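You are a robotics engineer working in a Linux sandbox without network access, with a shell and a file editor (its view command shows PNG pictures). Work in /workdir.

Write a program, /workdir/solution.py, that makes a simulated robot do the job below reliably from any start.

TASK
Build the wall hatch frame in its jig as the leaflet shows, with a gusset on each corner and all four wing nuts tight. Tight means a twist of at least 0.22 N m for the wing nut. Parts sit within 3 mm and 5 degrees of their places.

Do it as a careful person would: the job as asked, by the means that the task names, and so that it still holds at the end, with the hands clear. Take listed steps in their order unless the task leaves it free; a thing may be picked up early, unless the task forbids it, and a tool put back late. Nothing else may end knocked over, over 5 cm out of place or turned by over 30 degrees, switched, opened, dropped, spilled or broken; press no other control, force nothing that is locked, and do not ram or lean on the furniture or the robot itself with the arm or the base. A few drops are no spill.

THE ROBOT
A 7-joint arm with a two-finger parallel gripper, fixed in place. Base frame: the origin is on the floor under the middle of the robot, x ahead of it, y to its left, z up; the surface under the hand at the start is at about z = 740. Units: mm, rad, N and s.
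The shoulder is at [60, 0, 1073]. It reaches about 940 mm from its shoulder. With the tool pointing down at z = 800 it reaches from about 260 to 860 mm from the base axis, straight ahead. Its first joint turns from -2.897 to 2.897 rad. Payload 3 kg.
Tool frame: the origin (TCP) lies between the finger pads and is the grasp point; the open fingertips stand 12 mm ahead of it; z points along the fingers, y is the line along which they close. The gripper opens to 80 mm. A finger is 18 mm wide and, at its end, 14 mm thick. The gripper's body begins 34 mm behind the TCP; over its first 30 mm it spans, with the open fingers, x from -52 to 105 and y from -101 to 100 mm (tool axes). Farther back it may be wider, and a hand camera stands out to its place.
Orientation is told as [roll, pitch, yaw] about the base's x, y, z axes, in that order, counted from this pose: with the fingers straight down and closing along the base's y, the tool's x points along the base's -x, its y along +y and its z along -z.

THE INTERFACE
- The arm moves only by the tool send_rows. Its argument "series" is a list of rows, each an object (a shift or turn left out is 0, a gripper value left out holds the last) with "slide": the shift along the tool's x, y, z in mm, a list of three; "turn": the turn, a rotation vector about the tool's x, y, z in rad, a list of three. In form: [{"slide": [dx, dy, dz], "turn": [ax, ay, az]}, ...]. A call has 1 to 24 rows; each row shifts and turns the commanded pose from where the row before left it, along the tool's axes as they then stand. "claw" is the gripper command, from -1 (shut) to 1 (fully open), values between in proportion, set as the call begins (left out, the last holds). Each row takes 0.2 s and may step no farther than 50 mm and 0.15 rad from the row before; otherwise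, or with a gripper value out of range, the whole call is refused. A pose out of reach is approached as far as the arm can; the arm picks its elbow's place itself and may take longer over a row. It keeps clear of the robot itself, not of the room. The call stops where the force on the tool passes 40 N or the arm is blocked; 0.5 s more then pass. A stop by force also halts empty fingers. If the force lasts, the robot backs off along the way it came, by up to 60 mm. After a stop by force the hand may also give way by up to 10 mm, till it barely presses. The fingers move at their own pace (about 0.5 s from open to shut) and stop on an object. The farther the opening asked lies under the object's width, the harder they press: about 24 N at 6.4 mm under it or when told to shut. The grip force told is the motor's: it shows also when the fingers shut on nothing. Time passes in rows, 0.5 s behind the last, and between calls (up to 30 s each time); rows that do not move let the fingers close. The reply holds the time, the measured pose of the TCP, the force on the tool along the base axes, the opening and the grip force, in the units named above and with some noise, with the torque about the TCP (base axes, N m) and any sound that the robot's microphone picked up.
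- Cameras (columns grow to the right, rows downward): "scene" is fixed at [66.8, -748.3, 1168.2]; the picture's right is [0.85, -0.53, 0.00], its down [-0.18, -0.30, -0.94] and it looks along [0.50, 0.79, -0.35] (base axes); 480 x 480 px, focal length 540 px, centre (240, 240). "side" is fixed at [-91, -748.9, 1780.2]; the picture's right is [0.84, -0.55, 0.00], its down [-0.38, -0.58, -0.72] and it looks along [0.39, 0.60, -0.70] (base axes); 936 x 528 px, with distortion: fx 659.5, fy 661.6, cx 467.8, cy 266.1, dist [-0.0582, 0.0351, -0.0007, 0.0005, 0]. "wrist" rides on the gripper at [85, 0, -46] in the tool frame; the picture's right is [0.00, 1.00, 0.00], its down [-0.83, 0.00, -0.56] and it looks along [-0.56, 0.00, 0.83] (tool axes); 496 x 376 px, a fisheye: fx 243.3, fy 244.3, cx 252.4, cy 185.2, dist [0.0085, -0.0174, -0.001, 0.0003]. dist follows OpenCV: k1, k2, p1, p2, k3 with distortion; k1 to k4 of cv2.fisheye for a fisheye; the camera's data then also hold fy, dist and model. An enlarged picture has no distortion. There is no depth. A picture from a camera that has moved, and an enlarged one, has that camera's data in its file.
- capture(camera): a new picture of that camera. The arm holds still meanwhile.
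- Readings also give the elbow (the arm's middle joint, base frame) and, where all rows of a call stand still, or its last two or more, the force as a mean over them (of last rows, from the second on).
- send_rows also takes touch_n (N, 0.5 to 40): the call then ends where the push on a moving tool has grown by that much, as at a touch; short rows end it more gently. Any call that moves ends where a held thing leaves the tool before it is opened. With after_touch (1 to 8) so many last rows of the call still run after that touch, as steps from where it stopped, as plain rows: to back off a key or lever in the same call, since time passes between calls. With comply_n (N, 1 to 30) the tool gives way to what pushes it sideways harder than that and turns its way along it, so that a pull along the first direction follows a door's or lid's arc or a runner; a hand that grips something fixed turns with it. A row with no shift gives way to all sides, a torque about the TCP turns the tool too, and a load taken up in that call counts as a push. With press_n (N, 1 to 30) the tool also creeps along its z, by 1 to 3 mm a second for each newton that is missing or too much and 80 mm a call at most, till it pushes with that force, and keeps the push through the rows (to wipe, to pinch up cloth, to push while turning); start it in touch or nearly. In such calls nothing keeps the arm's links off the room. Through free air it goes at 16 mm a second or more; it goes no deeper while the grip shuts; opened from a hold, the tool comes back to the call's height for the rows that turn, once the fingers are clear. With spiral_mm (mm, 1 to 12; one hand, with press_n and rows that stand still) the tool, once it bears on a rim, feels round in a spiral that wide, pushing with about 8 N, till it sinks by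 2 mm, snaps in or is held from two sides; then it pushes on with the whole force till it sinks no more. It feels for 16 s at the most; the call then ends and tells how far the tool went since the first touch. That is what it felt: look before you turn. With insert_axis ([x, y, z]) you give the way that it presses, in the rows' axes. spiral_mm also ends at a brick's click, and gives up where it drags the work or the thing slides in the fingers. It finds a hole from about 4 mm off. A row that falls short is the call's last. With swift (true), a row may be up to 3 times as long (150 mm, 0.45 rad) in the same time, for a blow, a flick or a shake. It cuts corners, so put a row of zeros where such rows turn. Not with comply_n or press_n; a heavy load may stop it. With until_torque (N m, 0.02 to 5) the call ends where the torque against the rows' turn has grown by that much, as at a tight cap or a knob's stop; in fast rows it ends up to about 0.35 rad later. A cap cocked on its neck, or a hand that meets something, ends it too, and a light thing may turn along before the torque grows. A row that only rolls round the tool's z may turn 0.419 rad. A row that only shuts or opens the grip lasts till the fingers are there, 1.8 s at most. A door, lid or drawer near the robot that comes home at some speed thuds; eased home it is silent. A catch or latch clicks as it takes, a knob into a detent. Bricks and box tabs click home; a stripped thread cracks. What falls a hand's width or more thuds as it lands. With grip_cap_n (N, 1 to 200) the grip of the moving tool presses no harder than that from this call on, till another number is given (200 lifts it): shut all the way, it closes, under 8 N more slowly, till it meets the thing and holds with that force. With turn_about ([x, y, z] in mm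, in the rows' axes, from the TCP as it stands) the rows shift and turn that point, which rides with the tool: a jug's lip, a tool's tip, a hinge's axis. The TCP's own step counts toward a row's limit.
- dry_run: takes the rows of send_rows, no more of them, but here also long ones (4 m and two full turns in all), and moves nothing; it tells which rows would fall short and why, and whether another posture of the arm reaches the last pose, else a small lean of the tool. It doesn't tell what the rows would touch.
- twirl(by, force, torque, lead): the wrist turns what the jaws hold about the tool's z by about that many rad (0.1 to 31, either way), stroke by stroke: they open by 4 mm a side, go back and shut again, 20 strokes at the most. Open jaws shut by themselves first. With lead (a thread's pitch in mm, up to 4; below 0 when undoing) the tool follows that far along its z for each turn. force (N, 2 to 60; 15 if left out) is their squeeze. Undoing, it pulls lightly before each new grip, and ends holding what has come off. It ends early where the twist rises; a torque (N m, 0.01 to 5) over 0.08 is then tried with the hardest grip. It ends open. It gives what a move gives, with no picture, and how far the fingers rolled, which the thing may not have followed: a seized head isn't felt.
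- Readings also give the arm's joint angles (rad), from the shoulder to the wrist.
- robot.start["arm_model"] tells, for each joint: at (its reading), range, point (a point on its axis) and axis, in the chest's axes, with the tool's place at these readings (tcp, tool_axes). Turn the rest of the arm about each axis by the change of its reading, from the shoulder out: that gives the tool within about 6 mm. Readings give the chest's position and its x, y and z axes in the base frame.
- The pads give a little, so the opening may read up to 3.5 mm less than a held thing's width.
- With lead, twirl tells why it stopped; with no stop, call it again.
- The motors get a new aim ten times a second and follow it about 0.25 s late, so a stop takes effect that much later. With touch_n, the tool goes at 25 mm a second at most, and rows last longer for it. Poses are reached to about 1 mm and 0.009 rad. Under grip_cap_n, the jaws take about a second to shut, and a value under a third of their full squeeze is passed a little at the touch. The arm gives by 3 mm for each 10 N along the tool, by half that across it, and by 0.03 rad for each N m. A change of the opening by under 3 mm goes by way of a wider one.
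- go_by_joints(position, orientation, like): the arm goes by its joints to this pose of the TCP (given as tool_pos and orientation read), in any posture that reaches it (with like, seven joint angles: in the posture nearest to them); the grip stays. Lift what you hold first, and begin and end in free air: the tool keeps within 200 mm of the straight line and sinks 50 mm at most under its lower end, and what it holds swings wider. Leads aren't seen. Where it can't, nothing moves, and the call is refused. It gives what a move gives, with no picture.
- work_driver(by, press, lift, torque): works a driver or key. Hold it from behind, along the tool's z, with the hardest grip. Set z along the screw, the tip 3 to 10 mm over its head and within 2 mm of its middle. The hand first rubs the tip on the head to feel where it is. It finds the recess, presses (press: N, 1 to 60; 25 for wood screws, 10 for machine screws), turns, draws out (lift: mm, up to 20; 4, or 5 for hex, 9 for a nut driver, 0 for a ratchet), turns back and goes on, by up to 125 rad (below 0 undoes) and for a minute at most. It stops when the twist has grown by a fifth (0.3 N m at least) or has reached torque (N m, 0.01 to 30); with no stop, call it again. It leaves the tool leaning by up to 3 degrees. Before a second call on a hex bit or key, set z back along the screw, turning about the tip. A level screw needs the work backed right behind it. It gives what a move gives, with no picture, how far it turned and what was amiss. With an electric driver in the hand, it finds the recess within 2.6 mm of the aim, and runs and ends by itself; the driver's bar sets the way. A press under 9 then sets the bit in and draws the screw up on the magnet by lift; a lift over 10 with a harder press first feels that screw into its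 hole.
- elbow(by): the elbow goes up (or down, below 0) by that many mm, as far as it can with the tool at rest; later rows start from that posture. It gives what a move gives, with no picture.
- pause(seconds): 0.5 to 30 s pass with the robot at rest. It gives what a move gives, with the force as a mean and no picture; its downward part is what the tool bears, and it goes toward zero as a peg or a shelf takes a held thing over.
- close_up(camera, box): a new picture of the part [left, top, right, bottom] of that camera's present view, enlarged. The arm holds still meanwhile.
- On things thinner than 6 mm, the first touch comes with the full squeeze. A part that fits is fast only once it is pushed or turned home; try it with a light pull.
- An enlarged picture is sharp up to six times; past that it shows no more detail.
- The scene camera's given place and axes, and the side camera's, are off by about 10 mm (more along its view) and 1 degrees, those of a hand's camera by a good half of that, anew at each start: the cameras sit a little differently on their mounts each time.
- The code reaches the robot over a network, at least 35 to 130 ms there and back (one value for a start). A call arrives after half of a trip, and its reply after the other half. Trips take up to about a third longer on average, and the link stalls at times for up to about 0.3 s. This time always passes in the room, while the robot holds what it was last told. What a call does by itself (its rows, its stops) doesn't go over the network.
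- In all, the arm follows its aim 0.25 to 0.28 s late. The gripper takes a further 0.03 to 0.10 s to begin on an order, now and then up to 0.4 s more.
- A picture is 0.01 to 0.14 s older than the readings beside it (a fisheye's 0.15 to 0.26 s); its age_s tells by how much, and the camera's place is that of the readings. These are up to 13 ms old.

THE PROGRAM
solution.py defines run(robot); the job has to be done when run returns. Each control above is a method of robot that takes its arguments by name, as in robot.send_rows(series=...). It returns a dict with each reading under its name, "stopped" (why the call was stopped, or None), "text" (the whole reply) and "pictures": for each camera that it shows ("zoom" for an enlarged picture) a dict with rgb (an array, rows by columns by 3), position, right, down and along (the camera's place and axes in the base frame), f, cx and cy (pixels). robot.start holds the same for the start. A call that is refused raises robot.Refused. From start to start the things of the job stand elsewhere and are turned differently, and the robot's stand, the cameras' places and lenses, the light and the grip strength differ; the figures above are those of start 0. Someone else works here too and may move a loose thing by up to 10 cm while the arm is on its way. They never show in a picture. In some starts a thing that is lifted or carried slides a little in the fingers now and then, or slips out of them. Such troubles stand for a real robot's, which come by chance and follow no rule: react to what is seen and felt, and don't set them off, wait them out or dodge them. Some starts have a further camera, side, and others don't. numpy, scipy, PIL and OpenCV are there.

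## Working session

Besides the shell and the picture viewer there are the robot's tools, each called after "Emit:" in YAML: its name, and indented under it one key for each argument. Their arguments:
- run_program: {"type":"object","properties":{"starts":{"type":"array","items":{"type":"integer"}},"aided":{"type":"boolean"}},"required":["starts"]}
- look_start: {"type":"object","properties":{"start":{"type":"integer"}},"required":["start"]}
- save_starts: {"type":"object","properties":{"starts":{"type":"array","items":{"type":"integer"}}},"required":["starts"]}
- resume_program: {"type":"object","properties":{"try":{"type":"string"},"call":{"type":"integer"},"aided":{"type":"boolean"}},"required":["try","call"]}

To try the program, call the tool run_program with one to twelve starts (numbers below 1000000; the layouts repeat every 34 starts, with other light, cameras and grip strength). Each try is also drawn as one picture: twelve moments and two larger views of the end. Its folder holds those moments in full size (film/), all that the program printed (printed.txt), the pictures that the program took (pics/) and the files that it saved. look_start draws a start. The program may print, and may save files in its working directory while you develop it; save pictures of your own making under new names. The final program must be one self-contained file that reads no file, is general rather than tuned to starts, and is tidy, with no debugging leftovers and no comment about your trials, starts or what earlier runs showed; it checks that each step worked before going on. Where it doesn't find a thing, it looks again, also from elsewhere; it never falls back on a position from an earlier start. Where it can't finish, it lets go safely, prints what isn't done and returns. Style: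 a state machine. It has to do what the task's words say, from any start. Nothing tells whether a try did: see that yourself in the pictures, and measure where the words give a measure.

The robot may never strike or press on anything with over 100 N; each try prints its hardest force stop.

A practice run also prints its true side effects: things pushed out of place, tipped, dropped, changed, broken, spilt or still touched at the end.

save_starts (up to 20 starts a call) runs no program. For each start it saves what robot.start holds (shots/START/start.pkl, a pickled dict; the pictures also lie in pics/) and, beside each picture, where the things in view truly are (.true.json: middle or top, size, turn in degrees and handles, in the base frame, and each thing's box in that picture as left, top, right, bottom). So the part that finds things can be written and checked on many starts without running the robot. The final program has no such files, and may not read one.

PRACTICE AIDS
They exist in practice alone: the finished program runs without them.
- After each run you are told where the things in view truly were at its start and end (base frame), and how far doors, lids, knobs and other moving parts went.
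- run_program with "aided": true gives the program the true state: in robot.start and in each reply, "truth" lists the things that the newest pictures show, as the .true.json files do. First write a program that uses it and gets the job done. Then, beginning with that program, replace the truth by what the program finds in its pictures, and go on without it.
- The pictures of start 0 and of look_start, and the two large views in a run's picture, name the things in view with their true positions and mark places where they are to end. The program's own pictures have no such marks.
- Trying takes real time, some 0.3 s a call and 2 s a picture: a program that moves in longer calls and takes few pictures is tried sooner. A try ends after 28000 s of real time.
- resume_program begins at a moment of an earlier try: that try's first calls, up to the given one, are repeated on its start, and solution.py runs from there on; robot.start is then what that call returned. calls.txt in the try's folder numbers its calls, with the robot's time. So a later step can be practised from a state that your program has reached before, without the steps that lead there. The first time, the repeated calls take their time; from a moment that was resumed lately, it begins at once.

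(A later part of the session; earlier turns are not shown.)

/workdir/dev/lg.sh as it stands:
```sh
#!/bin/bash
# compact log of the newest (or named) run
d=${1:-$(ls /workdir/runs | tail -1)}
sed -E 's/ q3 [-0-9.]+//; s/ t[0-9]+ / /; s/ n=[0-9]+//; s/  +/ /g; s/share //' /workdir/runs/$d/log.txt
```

Emit:
run_program:
  starts: [0,4,6,10,12,13,14,15,16]

```text
start 0: the program ran to its end; ended at 6456 s after 2436 calls; force stops 0; side effects: none; picture: runs/026_start0/film.png
truly, at the start (base frame, mm): notched rail middle [544.0, 304.0, 768.0], turned -4.0 degrees; drilled end stud middle [595.0, 405.0, 759.0], turned 0.0 degrees; grooved inner stud middle [584.0, -96.0, 759.0], turned 168.0 degrees; notched rail middle [608.0, 358.0, 768.0], turned 179.0 degrees; drilled end stud middle [681.0, 512.0, 759.0], turned 48.0 degrees; grooved inner stud middle [597.0, -167.0, 759.0], turned -3.0 degrees; short blocking piece middle [428.0, -152.0, 753.0], turned -35.0 degrees; short blocking piece middle [554.0, -302.0, 753.0], turned 1.0 degrees; short blocking piece middle [725.0, -229.0, 753.0], turned 90.0 degrees; short blocking piece middle [512.0, -234.0, 753.0], turned 55.0 degrees; short blocking piece middle [652.0, -224.0, 753.0], turned -11.0 degrees; corner gusset middle [431.0, 239.0, 746.0], turned 83.0 degrees; corner gusset middle [375.0, 424.0, 746.0], turned -21.0 degrees; corner gusset middle [419.0, 90.0, 746.0], turned -98.0 degrees; corner gusset middle [384.0, -7.0, 746.0], turned -92.0 degrees; wing nut middle [513.0, 500.0, 749.0], turned 22.0 degrees
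truly, at the end (base frame, mm): notched rail middle [670.0, 95.0, 780.0], turned 90.0 degrees; drilled end stud middle [595.0, 408.0, 759.0], turned 3.0 degrees; grooved inner stud middle [584.0, -96.0, 759.0], turned 168.0 degrees; notched rail middle [570.0, 95.0, 761.0], turned -90.0 degrees; drilled end stud middle [681.0, 512.0, 759.0], turned 48.0 degrees; grooved inner stud middle [597.0, -167.0, 759.0], turned -3.0 degrees; short blocking piece middle [428.0, -152.0, 753.0], turned -35.0 degrees; short blocking piece middle [554.0, -302.0, 753.0], turned 1.0 degrees; short blocking piece middle [725.0, -229.0, 753.0], turned 90.0 degrees; short blocking piece middle [512.0, -234.0, 753.0], turned 55.0 degrees; short blocking piece middle [652.0, -224.0, 753.0], turned -11.0 degrees; corner gusset middle [431.0, 239.0, 746.0], turned 83.0 degrees; corner gusset middle [375.0, 424.0, 746.0], turned -21.0 degrees; corner gusset middle [419.0, 90.0, 746.0], turned -98.0 degrees; corner gusset middle [384.0, -7.0, 746.0], turned -92.0 degrees; wing nut middle [513.0, 500.0, 749.0], turned 22.0 degrees
bring: the part has slipped out of the fingers
grasp: the hand touched something on its way down to the rail
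bring: the part has slipped out of the fingers
bring: the part has slipped out of the fingers
Not done: 1 x rail.
Not done: 2 x end stud.
Not done: 2 x inner stud.
Not done: 5 x block.
Not done: 4 x gusset.
Not done: 4 x wing nut.
calls 2436 real 24534

start 4: the program ran to its end; ended at 6480 s after 2371 calls; force stops 0; side effects: none; picture: runs/026_start4/film.png
truly, at the start (base frame, mm): notched rail middle [425.0, 543.0, 768.0], turned 47.0 degrees; drilled end stud middle [354.0, 653.0, 759.0], turned 45.0 degrees; grooved inner stud middle [662.0, 242.0, 759.0], turned 44.0 degrees; notched rail middle [377.0, 589.0, 768.0], turned 52.0 degrees; drilled end stud middle [332.0, 701.0, 759.0], turned 52.0 degrees; grooved inner stud middle [858.0, 303.0, 759.0], turned 63.0 degrees; short blocking piece middle [533.0, 195.0, 753.0], turned -124.0 degrees; short blocking piece middle [724.0, 201.0, 753.0], turned 54.0 degrees; short blocking piece middle [666.0, 112.0, 753.0], turned -169.0 degrees; short blocking piece middle [794.0, 141.0, 753.0], turned 68.0 degrees; short blocking piece middle [899.0, 195.0, 753.0], turned 29.0 degrees; corner gusset middle [402.0, 348.0, 746.0], turned -32.0 degrees; corner gusset middle [303.0, 368.0, 746.0], turned -170.0 degrees; corner gusset middle [466.0, 273.0, 746.0], turned -117.0 degrees; corner gusset middle [741.0, 70.0, 746.0], turned 145.0 degrees; wing nut middle [190.0, 521.0, 749.0], turned 175.0 degrees
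truly, at the end (base frame, mm): notched rail middle [548.0, 401.0, 761.0], turned -45.0 degrees; drilled end stud middle [354.0, 653.0, 759.0], turned 45.0 degrees; grooved inner stud middle [662.0, 242.0, 759.0], turned 44.0 degrees; notched rail middle [619.0, 471.0, 780.0], turned -45.0 degrees; drilled end stud middle [332.0, 701.0, 759.0], turned 52.0 degrees; grooved inner stud middle [858.0, 303.0, 759.0], turned 63.0 degrees; short blocking piece middle [533.0, 195.0, 753.0], turned -124.0 degrees; short blocking piece middle [724.0, 201.0, 753.0], turned 54.0 degrees; short blocking piece middle [666.0, 112.0, 753.0], turned -169.0 degrees; short blocking piece middle [794.0, 141.0, 753.0], turned 68.0 degrees; short blocking piece middle [899.0, 195.0, 753.0], turned 29.0 degrees; corner gusset middle [402.0, 348.0, 746.0], turned -32.0 degrees; corner gusset middle [303.0, 368.0, 746.0], turned -170.0 degrees; corner gusset middle [466.0, 273.0, 746.0], turned -117.0 degrees; corner gusset middle [741.0, 70.0, 746.0], turned 145.0 degrees; wing nut middle [190.0, 521.0, 749.0], turned 175.0 degrees
bring: the part has slipped out of the fingers
bring: the part has slipped out of the fingers
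bring: the part has slipped out of the fingers
Not done: 1 x rail.
Not done: 2 x end stud.
Not done: 2 x inner stud.
Not done: 5 x block.
Not done: 4 x gusset.
Not done: 4 x wing nut.
calls 2371 real 24253

start 6: the program ran to its end; ended at 4457 s after 2137 calls; force stops 0; side effects: none; picture: runs/026_start6/film.png
truly, at the start (base frame, mm): notched rail middle [585.0, 153.0, 768.0], turned 6.0 degrees; drilled end stud middle [685.0, 255.0, 759.0], turned -6.0 degrees; grooved inner stud middle [570.0, -247.0, 759.0], turned 11.0 degrees; notched rail middle [555.0, 202.0, 768.0], turned 0.0 degrees; drilled end stud middle [562.0, 326.0, 759.0], turned 5.0 degrees; grooved inner stud middle [549.0, -303.0, 759.0], turned 0.0 degrees; short blocking piece middle [525.0, -347.0, 753.0], turned 1.0 degrees; short blocking piece middle [449.0, -106.0, 753.0], turned -89.0 degrees; short blocking piece middle [764.0, -364.0, 753.0], turned -111.0 degrees; short blocking piece middle [544.0, -427.0, 753.0], turned -48.0 degrees; short blocking piece middle [626.0, -384.0, 753.0], turned 90.0 degrees; corner gusset middle [421.0, 74.0, 746.0], turned 153.0 degrees; corner gusset middle [424.0, -2.0, 746.0], turned -93.0 degrees; corner gusset middle [385.0, -77.0, 746.0], turned -83.0 degrees; corner gusset middle [380.0, -212.0, 746.0], turned 118.0 degrees; wing nut middle [404.0, 247.0, 749.0], turned -119.0 degrees
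truly, at the end (base frame, mm): notched rail middle [489.0, -55.0, 780.0], turned -90.0 degrees; drilled end stud middle [580.0, 76.0, 771.0], turned 180.0 degrees; grooved inner stud middle [579.0, -98.0, 771.0], turned 0.0 degrees; notched rail middle [671.0, -55.0, 780.0], turned -90.0 degrees; drilled end stud middle [579.0, -186.0, 771.0], turned 0.0 degrees; grooved inner stud middle [581.0, -11.0, 771.0], turned -180.0 degrees; short blocking piece middle [525.0, -347.0, 753.0], turned 1.0 degrees; short blocking piece middle [410.0, -321.0, 749.0], turned 180.0 degrees; short blocking piece middle [764.0, -364.0, 753.0], turned -111.0 degrees; short blocking piece middle [544.0, -427.0, 753.0], turned -48.0 degrees; short blocking piece middle [626.0, -384.0, 753.0], turned 90.0 degrees; corner gusset middle [421.0, 74.0, 746.0], turned 153.0 degrees; corner gusset middle [424.0, -2.0, 746.0], turned -93.0 degrees; corner gusset middle [385.0, -77.0, 746.0], turned -83.0 degrees; corner gusset middle [380.0, -212.0, 746.0], turned 118.0 degrees; wing nut middle [404.0, 247.0, 749.0], turned -119.0 degrees
approach: the hand was stopped on its way
approach: the hand was stopped on its way
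approach: the hand was stopped on its way
approach: the hand was stopped on its way
approach: the hand was stopped on its way
bring: the part has slipped out of the fingers
Not done: 5 x block.
Not done: 4 x gusset.
Not done: 4 x wing nut.
calls 2137 real 9439

start 10: the program ran to its end; ended at 6062 s after 2334 calls; force stops 0; side effects: none; picture: runs/026_start10/film.png
truly, at the start (base frame, mm): notched rail middle [505.0, 198.0, 768.0], turned 5.0 degrees; drilled end stud middle [629.0, 299.0, 759.0], turned -5.0 degrees; grooved inner stud middle [590.0, -198.0, 759.0], turned 7.0 degrees; notched rail middle [537.0, 253.0, 768.0], turned -1.0 degrees; drilled end stud middle [648.0, 372.0, 759.0], turned 3.0 degrees; grooved inner stud middle [810.0, -194.0, 759.0], turned 156.0 degrees; short blocking piece middle [394.0, -377.0, 753.0], turned 134.0 degrees; short blocking piece middle [535.0, -301.0, 753.0], turned -80.0 degrees; short blocking piece middle [720.0, -308.0, 753.0], turned -151.0 degrees; short blocking piece middle [500.0, -373.0, 753.0], turned 12.0 degrees; short blocking piece middle [816.0, -337.0, 753.0], turned -14.0 degrees; corner gusset middle [397.0, 119.0, 746.0], turned 157.0 degrees; corner gusset middle [425.0, 38.0, 746.0], turned -100.0 degrees; corner gusset middle [385.0, -54.0, 746.0], turned -106.0 degrees; corner gusset middle [423.0, -182.0, 746.0], turned -168.0 degrees; wing nut middle [432.0, 305.0, 749.0], turned -116.0 degrees
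truly, at the end (base frame, mm): notched rail middle [671.0, -5.0, 780.0], turned -90.0 degrees; drilled end stud middle [580.0, 126.0, 771.0], turned 180.0 degrees; grooved inner stud middle [580.0, 38.0, 771.0], turned 180.0 degrees; notched rail middle [489.0, -5.0, 780.0], turned -90.0 degrees; drilled end stud middle [580.0, -135.0, 771.0], turned 0.0 degrees; grooved inner stud middle [605.0, -305.0, 749.0], turned -90.0 degrees; short blocking piece middle [394.0, -377.0, 753.0], turned 134.0 degrees; short blocking piece middle [535.0, -301.0, 753.0], turned -80.0 degrees; short blocking piece middle [720.0, -308.0, 753.0], turned -151.0 degrees; short blocking piece middle [500.0, -373.0, 753.0], turned 12.0 degrees; short blocking piece middle [816.0, -337.0, 753.0], turned -14.0 degrees; corner gusset middle [397.0, 119.0, 746.0], turned 157.0 degrees; corner gusset middle [425.0, 38.0, 746.0], turned -100.0 degrees; corner gusset middle [385.0, -54.0, 746.0], turned -106.0 degrees; corner gusset middle [423.0, -182.0, 746.0], turned -168.0 degrees; wing nut middle [432.0, 305.0, 749.0], turned -116.0 degrees
bring: the part has slipped out of the fingers
bring: the part has slipped out of the fingers
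grasp: the fingers did not get the inner stud as meant
grasp: the fingers did not get the inner stud as meant
grasp: the fingers did not get the inner stud as meant
bring: the part has slipped out of the fingers
Not done: 1 x inner stud.
Not done: 5 x block.
Not done: 4 x gusset.
Not done: 4 x wing nut.
calls 2334 real 22558

start 12: the program ran to its end; ended at 6001 s after 2307 calls; force stops 0; side effects: none; picture: runs/026_start12/film.png
truly, at the start (base frame, mm): notched rail middle [241.0, 590.0, 768.0], turned 49.0 degrees; drilled end stud middle [180.0, 675.0, 759.0], turned 43.0 degrees; grooved inner stud middle [555.0, 310.0, 759.0], turned 45.0 degrees; notched rail middle [261.0, 692.0, 768.0], turned 46.0 degrees; drilled end stud middle [170.0, 780.0, 759.0], turned 45.0 degrees; grooved inner stud middle [582.0, 271.0, 759.0], turned 44.0 degrees; short blocking piece middle [563.0, 193.0, 753.0], turned -125.0 degrees; short blocking piece middle [442.0, 159.0, 753.0], turned 146.0 degrees; short blocking piece middle [631.0, 140.0, 753.0], turned -56.0 degrees; short blocking piece middle [545.0, 98.0, 753.0], turned -123.0 degrees; short blocking piece middle [660.0, 271.0, 753.0], turned 40.0 degrees; corner gusset middle [129.0, 427.0, 746.0], turned -138.0 degrees; corner gusset middle [251.0, 356.0, 746.0], turned -59.0 degrees; corner gusset middle [283.0, 286.0, 746.0], turned -45.0 degrees; corner gusset middle [361.0, 238.0, 746.0], turned 97.0 degrees; wing nut middle [51.0, 500.0, 749.0], turned 21.0 degrees
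truly, at the end (base frame, mm): notched rail middle [442.0, 505.0, 780.0], turned 135.0 degrees; drilled end stud middle [285.0, 534.0, 771.0], turned -135.0 degrees; grooved inner stud middle [555.0, 310.0, 759.0], turned 45.0 degrees; notched rail middle [314.0, 378.0, 780.0], turned 135.0 degrees; drilled end stud middle [86.0, 617.0, 749.0], turned 179.0 degrees; grooved inner stud middle [582.0, 271.0, 759.0], turned 44.0 degrees; short blocking piece middle [563.0, 193.0, 753.0], turned -125.0 degrees; short blocking piece middle [442.0, 159.0, 753.0], turned 146.0 degrees; short blocking piece middle [631.0, 140.0, 753.0], turned -56.0 degrees; short blocking piece middle [545.0, 98.0, 753.0], turned -123.0 degrees; short blocking piece middle [660.0, 271.0, 753.0], turned 40.0 degrees; corner gusset middle [129.0, 427.0, 746.0], turned -138.0 degrees; corner gusset middle [251.0, 356.0, 746.0], turned -59.0 degrees; corner gusset middle [283.0, 286.0, 746.0], turned -45.0 degrees; corner gusset middle [361.0, 238.0, 746.0], turned 97.0 degrees; wing nut middle [51.0, 500.0, 749.0], turned 21.0 degrees
bring: the part has slipped out of the fingers
grasp: the fingers did not get the wing nut as meant
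bring: the part has slipped out of the fingers
bring: the part has slipped out of the fingers
Not done: 1 x end stud.
Not done: 2 x inner stud.
Not done: 5 x block.
Not done: 4 x gusset.
Not done: 4 x wing nut.
calls 2307 real 22243

start 13: the program ran to its end; ended at 6127 s after 2346 calls; force stops 0; side effects: none; picture: runs/026_start13/film.png
truly, at the start (base frame, mm): notched rail middle [229.0, 487.0, 768.0], turned 45.0 degrees; drilled end stud middle [168.0, 601.0, 759.0], turned 48.0 degrees; grooved inner stud middle [545.0, 270.0, 759.0], turned 53.0 degrees; notched rail middle [232.0, 579.0, 768.0], turned 51.0 degrees; drilled end stud middle [179.0, 674.0, 759.0], turned 48.0 degrees; grooved inner stud middle [591.0, 231.0, 759.0], turned 41.0 degrees; short blocking piece middle [569.0, 103.0, 753.0], turned 31.0 degrees; short blocking piece middle [640.0, 193.0, 753.0], turned -101.0 degrees; short blocking piece middle [741.0, 182.0, 753.0], turned -108.0 degrees; short blocking piece middle [580.0, 32.0, 753.0], turned 45.0 degrees; short blocking piece middle [759.0, 283.0, 753.0], turned 101.0 degrees; corner gusset middle [214.0, 387.0, 746.0], turned 149.0 degrees; corner gusset middle [92.0, 452.0, 746.0], turned 53.0 degrees; corner gusset middle [381.0, 204.0, 746.0], turned -2.0 degrees; corner gusset middle [306.0, 241.0, 746.0], turned -145.0 degrees; wing nut middle [142.0, 718.0, 749.0], turned 24.0 degrees
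truly, at the end (base frame, mm): notched rail middle [349.0, 343.0, 780.0], turned 135.0 degrees; drilled end stud middle [322.0, 499.0, 771.0], turned -135.0 degrees; grooved inner stud middle [383.0, 437.0, 771.0], turned -135.0 degrees; notched rail middle [478.0, 471.0, 780.0], turned 135.0 degrees; drilled end stud middle [507.0, 314.0, 771.0], turned 45.0 degrees; grooved inner stud middle [251.0, 584.0, 749.0], turned 45.0 degrees; short blocking piece middle [569.0, 103.0, 753.0], turned 31.0 degrees; short blocking piece middle [640.0, 193.0, 753.0], turned -101.0 degrees; short blocking piece middle [741.0, 182.0, 753.0], turned -108.0 degrees; short blocking piece middle [580.0, 32.0, 753.0], turned 45.0 degrees; short blocking piece middle [759.0, 283.0, 753.0], turned 101.0 degrees; corner gusset middle [214.0, 387.0, 746.0], turned 149.0 degrees; corner gusset middle [92.0, 452.0, 746.0], turned 53.0 degrees; corner gusset middle [381.0, 204.0, 746.0], turned -2.0 degrees; corner gusset middle [306.0, 241.0, 746.0], turned -145.0 degrees; wing nut middle [142.0, 718.0, 749.0], turned 24.0 degrees
bring: the part has slipped out of the fingers
Not done: 1 x inner stud.
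Not done: 5 x block.
Not done: 4 x gusset.
Not done: 4 x wing nut.
calls 2346 real 22548

start 14: the program ran to its end; ended at 6201 s after 2377 calls; force stops 0; side effects: none; picture: runs/026_start14/film.png
truly, at the start (base frame, mm): notched rail middle [580.0, 296.0, 768.0], turned 0.0 degrees; drilled end stud middle [581.0, 414.0, 759.0], turned -3.0 degrees; grooved inner stud middle [614.0, -123.0, 759.0], turned 2.0 degrees; notched rail middle [633.0, 346.0, 768.0], turned 3.0 degrees; drilled end stud middle [640.0, 459.0, 759.0], turned 0.0 degrees; grooved inner stud middle [629.0, -167.0, 759.0], turned 4.0 degrees; short blocking piece middle [476.0, -204.0, 753.0], turned 35.0 degrees; short blocking piece middle [592.0, -211.0, 753.0], turned -3.0 degrees; short blocking piece middle [758.0, -228.0, 753.0], turned 30.0 degrees; short blocking piece middle [783.0, -8.0, 753.0], turned 97.0 degrees; short blocking piece middle [676.0, -264.0, 753.0], turned 61.0 degrees; corner gusset middle [429.0, 356.0, 746.0], turned 171.0 degrees; corner gusset middle [448.0, 134.0, 746.0], turned -84.0 degrees; corner gusset middle [442.0, 48.0, 746.0], turned -88.0 degrees; corner gusset middle [467.0, -63.0, 746.0], turned -81.0 degrees; wing nut middle [481.0, 235.0, 749.0], turned -173.0 degrees
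truly, at the end (base frame, mm): notched rail middle [721.0, 95.0, 780.0], turned 90.0 degrees; drilled end stud middle [610.0, 314.0, 749.0], turned 0.0 degrees; grooved inner stud middle [614.0, -123.0, 759.0], turned 2.0 degrees; notched rail middle [540.0, 95.0, 780.0], turned 90.0 degrees; drilled end stud middle [640.0, 460.0, 759.0], turned -1.0 degrees; grooved inner stud middle [629.0, -167.0, 759.0], turned 4.0 degrees; short blocking piece middle [476.0, -204.0, 753.0], turned 35.0 degrees; short blocking piece middle [592.0, -211.0, 753.0], turned -3.0 degrees; short blocking piece middle [758.0, -228.0, 753.0], turned 30.0 degrees; short blocking piece middle [701.0, -205.0, 753.0], turned 179.0 degrees; short blocking piece middle [676.0, -264.0, 753.0], turned 61.0 degrees; corner gusset middle [429.0, 356.0, 746.0], turned 171.0 degrees; corner gusset middle [448.0, 134.0, 746.0], turned -84.0 degrees; corner gusset middle [442.0, 48.0, 746.0], turned -88.0 degrees; corner gusset middle [467.0, -63.0, 746.0], turned -81.0 degrees; wing nut middle [481.0, 235.0, 749.0], turned -173.0 degrees
grasp: the fingers did not get the wing nut as meant
bring: the part has slipped out of the fingers
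bring: the part has slipped out of the fingers
Not done: 2 x end stud.
Not done: 2 x inner stud.
Not done: 5 x block.
Not done: 4 x gusset.
Not done: 4 x wing nut.
calls 2377 real 23261

start 15: the program did not end by itself; ended at 9652 s after 3585 calls; force stops 0; side effects: none; picture: runs/026_start15/film.png
truly, at the start (base frame, mm): notched rail middle [341.0, 533.0, 768.0], turned 49.0 degrees; drilled end stud middle [363.0, 715.0, 759.0], turned 37.0 degrees; grooved inner stud middle [665.0, 310.0, 759.0], turned 56.0 degrees; notched rail middle [282.0, 545.0, 768.0], turned 47.0 degrees; drilled end stud middle [282.0, 728.0, 759.0], turned 44.0 degrees; grooved inner stud middle [677.0, 235.0, 759.0], turned 45.0 degrees; short blocking piece middle [550.0, 126.0, 753.0], turned -45.0 degrees; short blocking piece middle [673.0, 103.0, 753.0], turned 38.0 degrees; short blocking piece middle [725.0, 192.0, 753.0], turned 149.0 degrees; short blocking piece middle [768.0, 76.0, 753.0], turned 155.0 degrees; short blocking piece middle [578.0, 153.0, 753.0], turned 140.0 degrees; corner gusset middle [157.0, 568.0, 746.0], turned 46.0 degrees; corner gusset middle [290.0, 342.0, 746.0], turned -20.0 degrees; corner gusset middle [389.0, 287.0, 746.0], turned -113.0 degrees; corner gusset middle [455.0, 215.0, 746.0], turned 72.0 degrees; wing nut middle [251.0, 757.0, 749.0], turned -126.0 degrees
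truly, at the end (base frame, mm): notched rail middle [344.0, 531.0, 768.0], turned 47.0 degrees; drilled end stud middle [363.0, 715.0, 759.0], turned 37.0 degrees; grooved inner stud middle [665.0, 310.0, 759.0], turned 56.0 degrees; notched rail middle [476.0, 400.0, 761.0], turned -45.0 degrees; drilled end stud middle [282.0, 728.0, 759.0], turned 44.0 degrees; grooved inner stud middle [677.0, 235.0, 759.0], turned 45.0 degrees; short blocking piece middle [550.0, 126.0, 753.0], turned -45.0 degrees; short blocking piece middle [673.0, 103.0, 753.0], turned 38.0 degrees; short blocking piece middle [725.0, 192.0, 753.0], turned 149.0 degrees; short blocking piece middle [768.0, 76.0, 753.0], turned 155.0 degrees; short blocking piece middle [578.0, 153.0, 753.0], turned 140.0 degrees; corner gusset middle [149.0, 590.0, 746.0], turned 12.0 degrees; corner gusset middle [290.0, 342.0, 746.0], turned -20.0 degrees; corner gusset middle [389.0, 287.0, 746.0], turned -113.0 degrees; corner gusset middle [455.0, 215.0, 746.0], turned 72.0 degrees; wing nut middle [251.0, 757.0, 749.0], turned -126.0 degrees
bring: the part has slipped out of the fingers
bring: the part has slipped out of the fingers
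bring: the part has slipped out of the fingers

start 16: the program ran to its end; ended at 6563 s after 2423 calls; force stops 0; side effects: none; picture: runs/026_start16/film.png
truly, at the start (base frame, mm): notched rail middle [572.0, 306.0, 768.0], turned -1.0 degrees; drilled end stud middle [631.0, 393.0, 759.0], turned 0.0 degrees; grooved inner stud middle [735.0, -217.0, 759.0], turned -173.0 degrees; notched rail middle [576.0, 346.0, 768.0], turned -1.0 degrees; drilled end stud middle [663.0, 466.0, 759.0], turned -15.0 degrees; grooved inner stud middle [677.0, -105.0, 759.0], turned -148.0 degrees; short blocking piece middle [496.0, -151.0, 753.0], turned 83.0 degrees; short blocking piece middle [394.0, -282.0, 753.0], turned 130.0 degrees; short blocking piece middle [794.0, -298.0, 753.0], turned -162.0 degrees; short blocking piece middle [524.0, -277.0, 753.0], turned 179.0 degrees; short blocking piece middle [688.0, -287.0, 753.0], turned 11.0 degrees; corner gusset middle [391.0, 241.0, 746.0], turned 166.0 degrees; corner gusset middle [417.0, 150.0, 746.0], turned -34.0 degrees; corner gusset middle [431.0, 63.0, 746.0], turned 100.0 degrees; corner gusset middle [398.0, -93.0, 746.0], turned 162.0 degrees; wing nut middle [455.0, 408.0, 749.0], turned 151.0 degrees
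truly, at the end (base frame, mm): notched rail middle [594.0, 96.0, 761.0], turned 90.0 degrees; drilled end stud middle [631.0, 393.0, 759.0], turned 0.0 degrees; grooved inner stud middle [735.0, -217.0, 759.0], turned -173.0 degrees; notched rail middle [575.0, 349.0, 768.0], turned 0.0 degrees; drilled end stud middle [663.0, 466.0, 759.0], turned -15.0 degrees; grooved inner stud middle [677.0, -105.0, 759.0], turned -148.0 degrees; short blocking piece middle [496.0, -151.0, 753.0], turned 83.0 degrees; short blocking piece middle [394.0, -282.0, 753.0], turned 130.0 degrees; short blocking piece middle [794.0, -298.0, 753.0], turned -162.0 degrees; short blocking piece middle [524.0, -277.0, 753.0], turned 179.0 degrees; short blocking piece middle [688.0, -287.0, 753.0], turned 11.0 degrees; corner gusset middle [391.0, 241.0, 746.0], turned 166.0 degrees; corner gusset middle [417.0, 150.0, 746.0], turned -34.0 degrees; corner gusset middle [431.0, 63.0, 746.0], turned 100.0 degrees; corner gusset middle [398.0, -93.0, 746.0], turned 162.0 degrees; wing nut middle [455.0, 408.0, 749.0], turned 151.0 degrees
bring: the part has slipped out of the fingers
Not done: 2 x rail.
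Not done: 2 x end stud.
Not done: 2 x inner stud.
Not done: 5 x block.
Not done: 4 x gusset.
Not done: 4 x wing nut.
calls 2423 real 24470
```

```bash
cd /workdir/dev; cp -r src src_v3; for s in 0 4 6 10 12 13 14 15 16; do echo "== $s"; [ -f /workdir/runs/026_start$s/log.txt ] && grep -E "INJECTED|^   stray|PRINT|: approach" /workdir/runs/026_start$s/log.txt | awk '/INJECTED/{f=1} f' | sed -E 's/ grip.*//; s/: approach @[0-9]+//; s/\.[0-9]\b//g; s/ v[0-9]+$//' | grep -v "has slipped" | head -9 | cut -c1-90; done; ./lg.sh 026_start16 | awk '/tip_up/{n++} n==1' | head -9 | cut -c1-170
```

```text
== 0
   INJECTED rail [-208 3 97]
   stray rail [-239 -14 -2] y-1.42 p-0.00 r1.57 m0.69 flat
17 rail [-219 -11 -2] -> [ 19 9] PARK
PRINT grasp: the hand touched something on its way down to the rail
   stray rail [-209 47 -2] y1.72 p-0.00 r-1.58 m0.65 flat
22 rail [-189 49 -1] -> [ 19 9] PARK
   stray rail [-1 2 10] y-3.14 p-0.00 r-1.61 m0.65 flat
28 rail [- 21 10] -> [- 30 -] TIP
   stray rail [-0 5 10] y0.00 p-0.00 r1.60 m0.70 flat
== 4
== 6
   INJECTED block [281 -158 83]
   stray block [285 -132 -3] y-2.88 p0.01 r1.54 m0.74 flat
100 block [288 -144 -3] -> [291 -153 -12] TIP
   stray block [286 -133 -4] y0.26 p-0.01 r-1.51 m0.68 flat
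104 block [289 -145 -4] -> [291 -154 -12] TIP
   stray block [287 -136 -2] y-2.88 p0.01 r-1.61 m0.69 flat
108 block [283 -123 -1] -> [280 -114 -12] TIP
   stray block [288 -138 -5] y0.26 p-0.02 r-1.55 m0.66 flat
112 block [291 -150 -5] -> [293 -159 -12] TIP
== 10
   INJECTED rail [-195 -69 96]
   stray rail [-206 -83 8] y-1.39 p0.00 r0.67 m0.62 odd
9 rail [-194 -81 -6] -> [ -8 5] PARK
   stray rail [1 -20 19] y3.14 p0.00 r-0.01 m0.67 flat
15 rail [ -19 ] -> [ 90 ] fit
23 rail [-257 -43 -12] -> [ -90 ] fit
34 end stud [-303 48 -12] -> [-130  ] fit
43 end stud [-376 67 -12] -> [130  ] fit
   INJECTED end stud [-315 112 98]
== 12
   INJECTED wing nut [173 -28 89]
   stray wing nut [179 -67 -4] y-1.91 p0.01 r-2.14 m0.54 flat
   stray wing nut [253 -221 0] y-1.45 p1.12 r0.75 m0.25 odd
20 wing nut [175 -65 -1] -> [296 -200 -1] PARK
   stray wing nut [301 -196 -4] y1.24 p-0.05 r2.14 m0.57 flat
26 wing nut [297 -195 -1] -> [286 -191 -12] TIP
   stray wing nut [299 -192 -8] y-1.97 p-0.26 r-1.53 m0.51 flat
   stray wing nut [229 183 7] y-2.21 p-1.19 r2.83 m0.30 odd
30 wing nut [294 -190 -8] -> [288 -188 -12] TIP
== 13
   INJECTED inner stud [227 -16 96]
   stray inner stud [214 -5 -3] y-1.38 p0.01 r1.58 m0.77 flat
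58 inner stud [232 -1 -2] -> [-221 10 -2] PARK
   stray inner stud [-239 9 -2] y-1.57 p0.00 r1.57 m0.67 flat
64 inner stud [-220 8 -2] -> [-210 8 -12] TIP
   stray inner stud [-231 9 -3] y-1.57 p0.00 r1.56 m0.69 flat
68 inner stud [-211 9 -2] -> [-202 9 -12] TIP
   stray inner stud [-223 9 -2] y-1.56 p0.00 r1.57 m0.72 flat
72 inner stud [-204 8 -2] -> [-194 8 -12] TIP
== 14
   INJECTED wing nut [11 -143 80]
   stray wing nut [9 -153 -8] y-2.71 p0.06 r-0.00 m0.69 flat
19 rail [-201 -50 -12] -> [ 90 ] fit
27 rail [-250 3 -12] -> [ -90 ] fit
38 end stud [-319 -48 -12] -> [-130  ] fit
   INJECTED end stud [-299 -43 96]
   stray end stud [-335 -54 -2] y1.57 p-0.00 r-1.56 m0.67 flat
44 end stud [-316 -54 -2] -> [-251 -20 -2] PARK
   stray end stud [-270 -20 -3] y1.58 p-0.01 r-1.56 m0.70 flat
== 15
== 16
   INJECTED rail [-167 12 101]
   stray rail [-178 7 16] y-1.21 p-0.07 r1.02 m0.64 odd
9 rail [-163 12 6] -> [ 16 8] PARK
   stray rail [-2 -0 11] y-3.13 p0.00 r-1.61 m0.67 flat
15 rail [-2 18 11] -> [-2 28 -] TIP
   stray rail [-1 7 10] y3.14 p-0.00 r-1.61 m0.68 flat
19 rail [-1 25 10] -> [-1 35 -] TIP
   stray rail [-2 14 11] y-0.01 p-0.00 r1.62 m0.65 flat
23 rail [-1 33 11] -> [-1 43 -] TIP
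16: tip_up @96 
 97 touch_n=4 [-1.9 -24.7 38.0] o[-.002 -.009 -3.131] F[-.0 .1 .3] M[.00 .04 .01] w79.8 
 98 touch_n=2.5 [-2.4 -23.8 31.1] o[-.003 -.007 -3.131] F[-.4 -.2 .5] M[.02 -.02 -.02] w79.8 row 6: TOUCH 
 99 [-1.3 -.8 20.4] o[.002 .000 -3.131] F[.2 -.0 .4] M[-.02 .00 -.01] w79.8 
 100 [-1.7 -.5 79.4] o[.002 .000 -3.131] F[.2 .1 .0] M[.02 .00 .00] w79.8 
17: search @100 
 101 claw=1 [-96.7 -118.0 297.0] o[-.003 .443 2.000] F[-.4 .3 .1] M[-.02 .00 .01] w79.8 
 103 claw=1 [-240.2 -161.1 292.3] o[.003 .266 2.309] F[-.3 .2 .3] M[.00 .02 .00] w79.8 
 105 claw=1 [-198.3 -.5 252.2] o[-.004 -.110 2.074] F[.2 .5 .0] M[.02 .00 .02] w79.8 
```

```bash
cd /workdir/dev; ls; wc -l src/*; cat build.py; cat wrap.py
```

```text
a1.py
a2.py
a3.py
a4.py
a5.py
a5.txt
a6.py
a7.py
a8.py
a8b.py
a9.py
b1.py
b2.py
b3.py
b4.py
b5.py
b6.py
b7.py
b8.py
build.py
c1.py
c2.py
c3.py
c4.py
c5.py
cal0.npy
chk.py
d1.py
d2.py
d3.py
d4.py
d5.py
d6.py
ed.py
fk.py
g0.py
g1.py
g2.py
g3.py
g4.py
g5.py
j1.py
j2.py
jig0.pkl
jigs.pkl
l0.png
l13.png
l9.png
layouts.pkl
lg.sh
lib0.py
m.png
m2.png
mo.py
mont.py
o1.txt
o2.txt
rv.py
sm.py
src
src_v1
src_v2
src_v3
t1.py
t2.py
t3.py
t4.py
t5.py
vis0.py
vt.py
wrap.py
x1.py
x2.py
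x3.py
  128 src/10_base.py
  154 src/20_shapes.py
   12 src/25_hand.py
  209 src/30_vision.py
  143 src/32_parts.py
  166 src/40_arm.py
  452 src/50_plan.py
  429 src/60_job.py
 1693 total
"""build.py [final] [-r RUN CK] [-x extra.py] [-s 'stop expression']"""
import sys,glob,pickle,base64
a=sys.argv[1:]
s=''.join(open(f).read() for f in sorted(glob.glob('/workdir/dev/src/*.py')))
if 'final' not in a:
    s+=open('/workdir/dev/wrap.py').read()
    if '-r' in a:
        i=a.index('-r'); d=pickle.load(open(f'/workdir/runs/{a[i+1]}/dev.pkl','rb'))
        n,name,blob=d['ck'][int(a[i+2])] if a[i+2].isdigit() else (d['calls'][-1][0],a[i+2],d['last'])
        s+=f'RESUME = ({n}, {name!r}, {base64.b64encode(blob)!r})\n'; print('resume',a[i+1],'call',n,name)
    if '-s' in a: s+=f"def STOP(job, name): return {a[a.index('-s')+1]}\n"
    if '-x' in a: s+=open(a[a.index('-x')+1]).read()
compile(s,'solution.py','exec'); open('/workdir/solution.py','w').write(s)


# ======== development wrapper ========
import pickle, io, time, sys, base64, zlib, traceback
_LOG = []; _N = [0]; _CALLS = []; _K = {k.name: k for k in (*KINDS, LEAFLET)}; _PIC = [0]; _JOB = [None]
def log(*a):
    _LOG.append(' '.join(str(x) for x in a))
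def _r(v, n=1):
    return '[' + ' '.join(f'{x:.{n}f}'.replace('0.', '.', int(abs(x) < .95)) for x in np.ravel(v)) + ']'
def _rel(T):
    j = _JOB[0]
    if j is None or j.jig is None: return _r(T[:3, 3])
    return _r((inv(j.jig) @ T)[:3, 3])
def _ang(T):
    j = _JOB[0]; a = tool_angles(T if j is None or j.jig is None else inv(j.jig) @ T)
    return _r(a[::-1], 3)
class _Proxy:
    def __init__(s, robot):
        s._r = robot; s.start = robot.start; s.Refused = robot.Refused
    def __getattr__(s, name):
        def call(**kw):
            try:
                r = getattr(s._r, name)(**kw)
            except s.Refused as e:
                log('   REFUSED', name, e); raise
            _N[0] += 1
            k = {a: (round(b, 3) if isinstance(b, float) else b) for a, b in kw.items() if a not in ('series', 'camera', 'insert_axis')}
            if 'series' in kw: k['n'] = len(kw['series'])
            k = ' '.join(f'{a}={b}' for a, b in k.items())
            if 'tool_pos' in r:
                T = tool_pose(r['tool_pos'], *r['orientation'][::-1])
                extra = [l for l in r['text'].split('\n') if l.split(':')[0] not in r and l.strip() and l != r['stopped']]
                st = (r['stopped'] or '').replace('stopped in ', '').replace('the force on the tool changed by as much as was asked', 'TOUCH').split('; the commanded')[0]
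                more = {a: b for a, b in r.items() if a not in ('stopped', 'text', 'time', 'tool_pos', 'orientation', 'contact_force', 'wrist_torque', 'width', 'finger_force', 'joint angles', 'elbow', 'chest position', 'chest axes', 'pictures', 'truth', 'mean force') and 'joints allow' not in a and 'stopped in' not in a}
                log(f"  {_N[0]} {name.replace('send_rows', '')} {k} t{r['time']:.0f} {_rel(T)} o{_ang(T)} F{_r(r.get('mean force', r['contact_force']))} M{_r(r['wrist_torque'],2)} w{r['width']} q3 {r['joint angles'][2]:.2f}", st, *extra, more or '')
            elif name not in ('close_up',): log(f'  {_N[0]} {name} {k}', r['text'][:300])
            _CALLS.append((_N[0], name, kw, {a: b for a, b in r.items() if a != 'pictures'}))
            return r
        return call
class _P(pickle.Pickler):
    def persistent_id(s, o):
        if isinstance(o, Kind): return ('k', o.name)
        if isinstance(o, _Proxy): return ('r', 0)
        if isinstance(o, View): return ('n', 0)
        if isinstance(o, type) and globals().get(o.__name__) is o and o.__module__ == Job.__module__: return ('c', o.__name__)
def _dump(o):
    b = io.BytesIO(); _P(b).dump(o); return zlib.compress(b.getvalue())
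def _load(b, robot):
    class U(pickle.Unpickler):
        def persistent_load(s, p):
            return {'k': lambda: _K[p[1]], 'r': lambda: robot, 'n': lambda: None, 'c': lambda: globals()[p[1]]}[p[0]]()
    return U(io.BytesIO(zlib.decompress(b))).load()
_LAST = [0]; _CK = []; _VIEWS = []; _FITS = []
_look = Arm.look
def _look2(s, *a, **k):
    v = _look(s, *a, **k); v.n = _N[0]
    _VIEWS.append(dict(n=v.n, tool=v.tool, width=v.width, mount=s.mount, f=v.focal, c=v.centre + .5)); return v
Arm.look = _look2
_fit = fit
def fit(shape, T, views, *a, **k):
    U, share = _fit(shape, T, views, *a, **k)
    caller = sys._getframe(1).f_code.co_name
    if caller == 'rate': caller = sys._getframe(2).f_code.co_name
    _LAST[0] = share
    if caller not in ('candidates', '<lambda>', '<listcomp>', '<genexpr>', 'find_leaflet', 'survey', 'take_stock', 'look_in_hand', 'rated', 'search', 'breed') and views:
        d = inv(T) @ U; name = next((k.name for k in KINDS if k.shape is shape), 'other')
        j = _JOB[0].jig; l = inv(j) @ U
        log(f'   fit {name} view {views[-1].n} share {share:.2f} moved {_r(d[:3,3],2)} {_r(turn_of(d),3)} at {_r(l[:3,3],2)} {yaw_of(l):.3f}')
        _FITS.append((views[-1].n, name, U))
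    return U, share
_lih = Job.look_in_hand
def _lih2(s):
    before = s.held; v, share = _lih(s); d = s.held @ inv(before); m = carry(s.held, s.plan.part.kind.inside.mean(0)) - carry(before, s.plan.part.kind.inside.mean(0))
    log(f'   hand {share:.2f} moved {_r(m,2)} {_r(turn_of(d),3)} view {v.n}'); _FITS.append((v.n, s.plan.part.kind.name, s.plan.part.pose)); return v, share
Job.look_in_hand = _lih2
_ts = World.take_stock
def _ts2(s, kind, *a, **k):
    n = len(s.parts); m = s.missing(kind); _ts(s, kind, *a, **k)
    if m: log(f'   stock {kind.name} missing {m}->{s.missing(kind)}', *[_rel(p.pose) + f'{yaw_of(inv(s.jig) @ p.pose):.2f}' for p in s.parts[n:]])
World.take_stock = _ts2
_cf = World.confirm
def _cf2(s, kind, guess, views, white):
    T, m = _cf(s, kind, guess, views, white); L = inv(s.jig) @ T; _FITS.extend((v.n, kind.name, T) for v in views)
    log(f'   stray {kind.name} {_r(carry(L, kind.body.mean(0)),0)} y{yaw_of(L):.2f} p{-np.arcsin(L[2,0]):.2f} r{roll_of(L):.2f} m{m:.2f} {"flat" if s.settled(kind, T) is not None else "odd"} v{views[0].n if views else None}')
    return T, m
World.confirm = _cf2
DROP = None
_rows = Arm.rows
def _rows2(s, rows, **k):
    j = _JOB[0]
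    if DROP and s.loaded and sys._getframe(3).f_code.co_name == 'bring':
        at = DROP(j)
        if at:
            at, tilt = at; at = max(1, min(at, len(rows) - 4)); w = s.width
            _rows(s, rows[:at], **k)
            if norm(tilt): _rows(s, [{'turn': [float(t) / 4 for t in tilt]}] * 4)
            log(f'   INJECTED {j.plan.part.kind.name} {_rel(s.pose)}'); s.loaded = False
            _rows(s, [STILL] * 3, claw=claw_for(w + 12)); s.loaded = True
            return _rows(s, [STILL] * 4, claw=-1)
    return _rows(s, rows, **k)
Arm.rows = _rows2
_print = print
def print(*a):
    _print(*a); log('PRINT', *a)
class _Stop(BaseException): pass
_step = Job.step
def _step2(s, state):
    name = state.__name__; p = getattr(s, 'plan', None)
    log(f'{len(_CK)}: {name} @{_N[0]}', (f'{p.part.kind.name} {_rel(p.part.pose)} -> {_rel(p.goal)} {"fit" if p.slot else "TIP" if isinstance(p.grip, Tipping) else "PARK"} grip {_r(p.grip.tool[:3,3])} w{getattr(p.grip, "width", 0):.0f} {_r(getattr(p.grip, "manner", 0),2)} open {p.opening:.0f} cost {p.cost:.1f}' if name == 'approach' else ''))
    _CK.append((_N[0], name, _dump(s.__dict__)))
    if STOP(s, name): raise _Stop
    t = time.process_time(); r = _step(s, state); t = time.process_time() - t
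    if t > 3: log(f'   cpu {t:.0f}')
    return r
Job.step = _step2
def run(robot):
    robot = _Proxy(robot); t0 = time.time()
    try:
        if RESUME:
            n, name, blob = RESUME; _N[0] = n
            job = Job.__new__(Job); job.__dict__.update(_load(base64.b64decode(blob), robot)); _JOB[0] = job
            robot.start = dict(robot.start); robot.start['pictures'] = {'wrist': dict(f=243.3, cx=252.4, cy=185.2, rgb=np.zeros((376, 496, 3)))}
            state = getattr(job, name)
        else:
            job = _JOB[0] = Job(robot); state = job.find_jig
        if TEST: TEST(job)
        else: job.run(state)
    except _Stop: pass
    except Exception: print(traceback.format_exc()[-900:])
    finally:
        open('log.txt', 'w').write('\n'.join(_LOG) + '\n')
        pickle.dump(dict(ck=_CK, calls=_CALLS, views=_VIEWS, fits=_FITS, last=_dump(_JOB[0].__dict__)), open('dev.pkl', 'wb'))
        print('calls', _N[0], 'real', round(time.time() - t0))
RESUME = TEST = None
def STOP(job, name): return False
```

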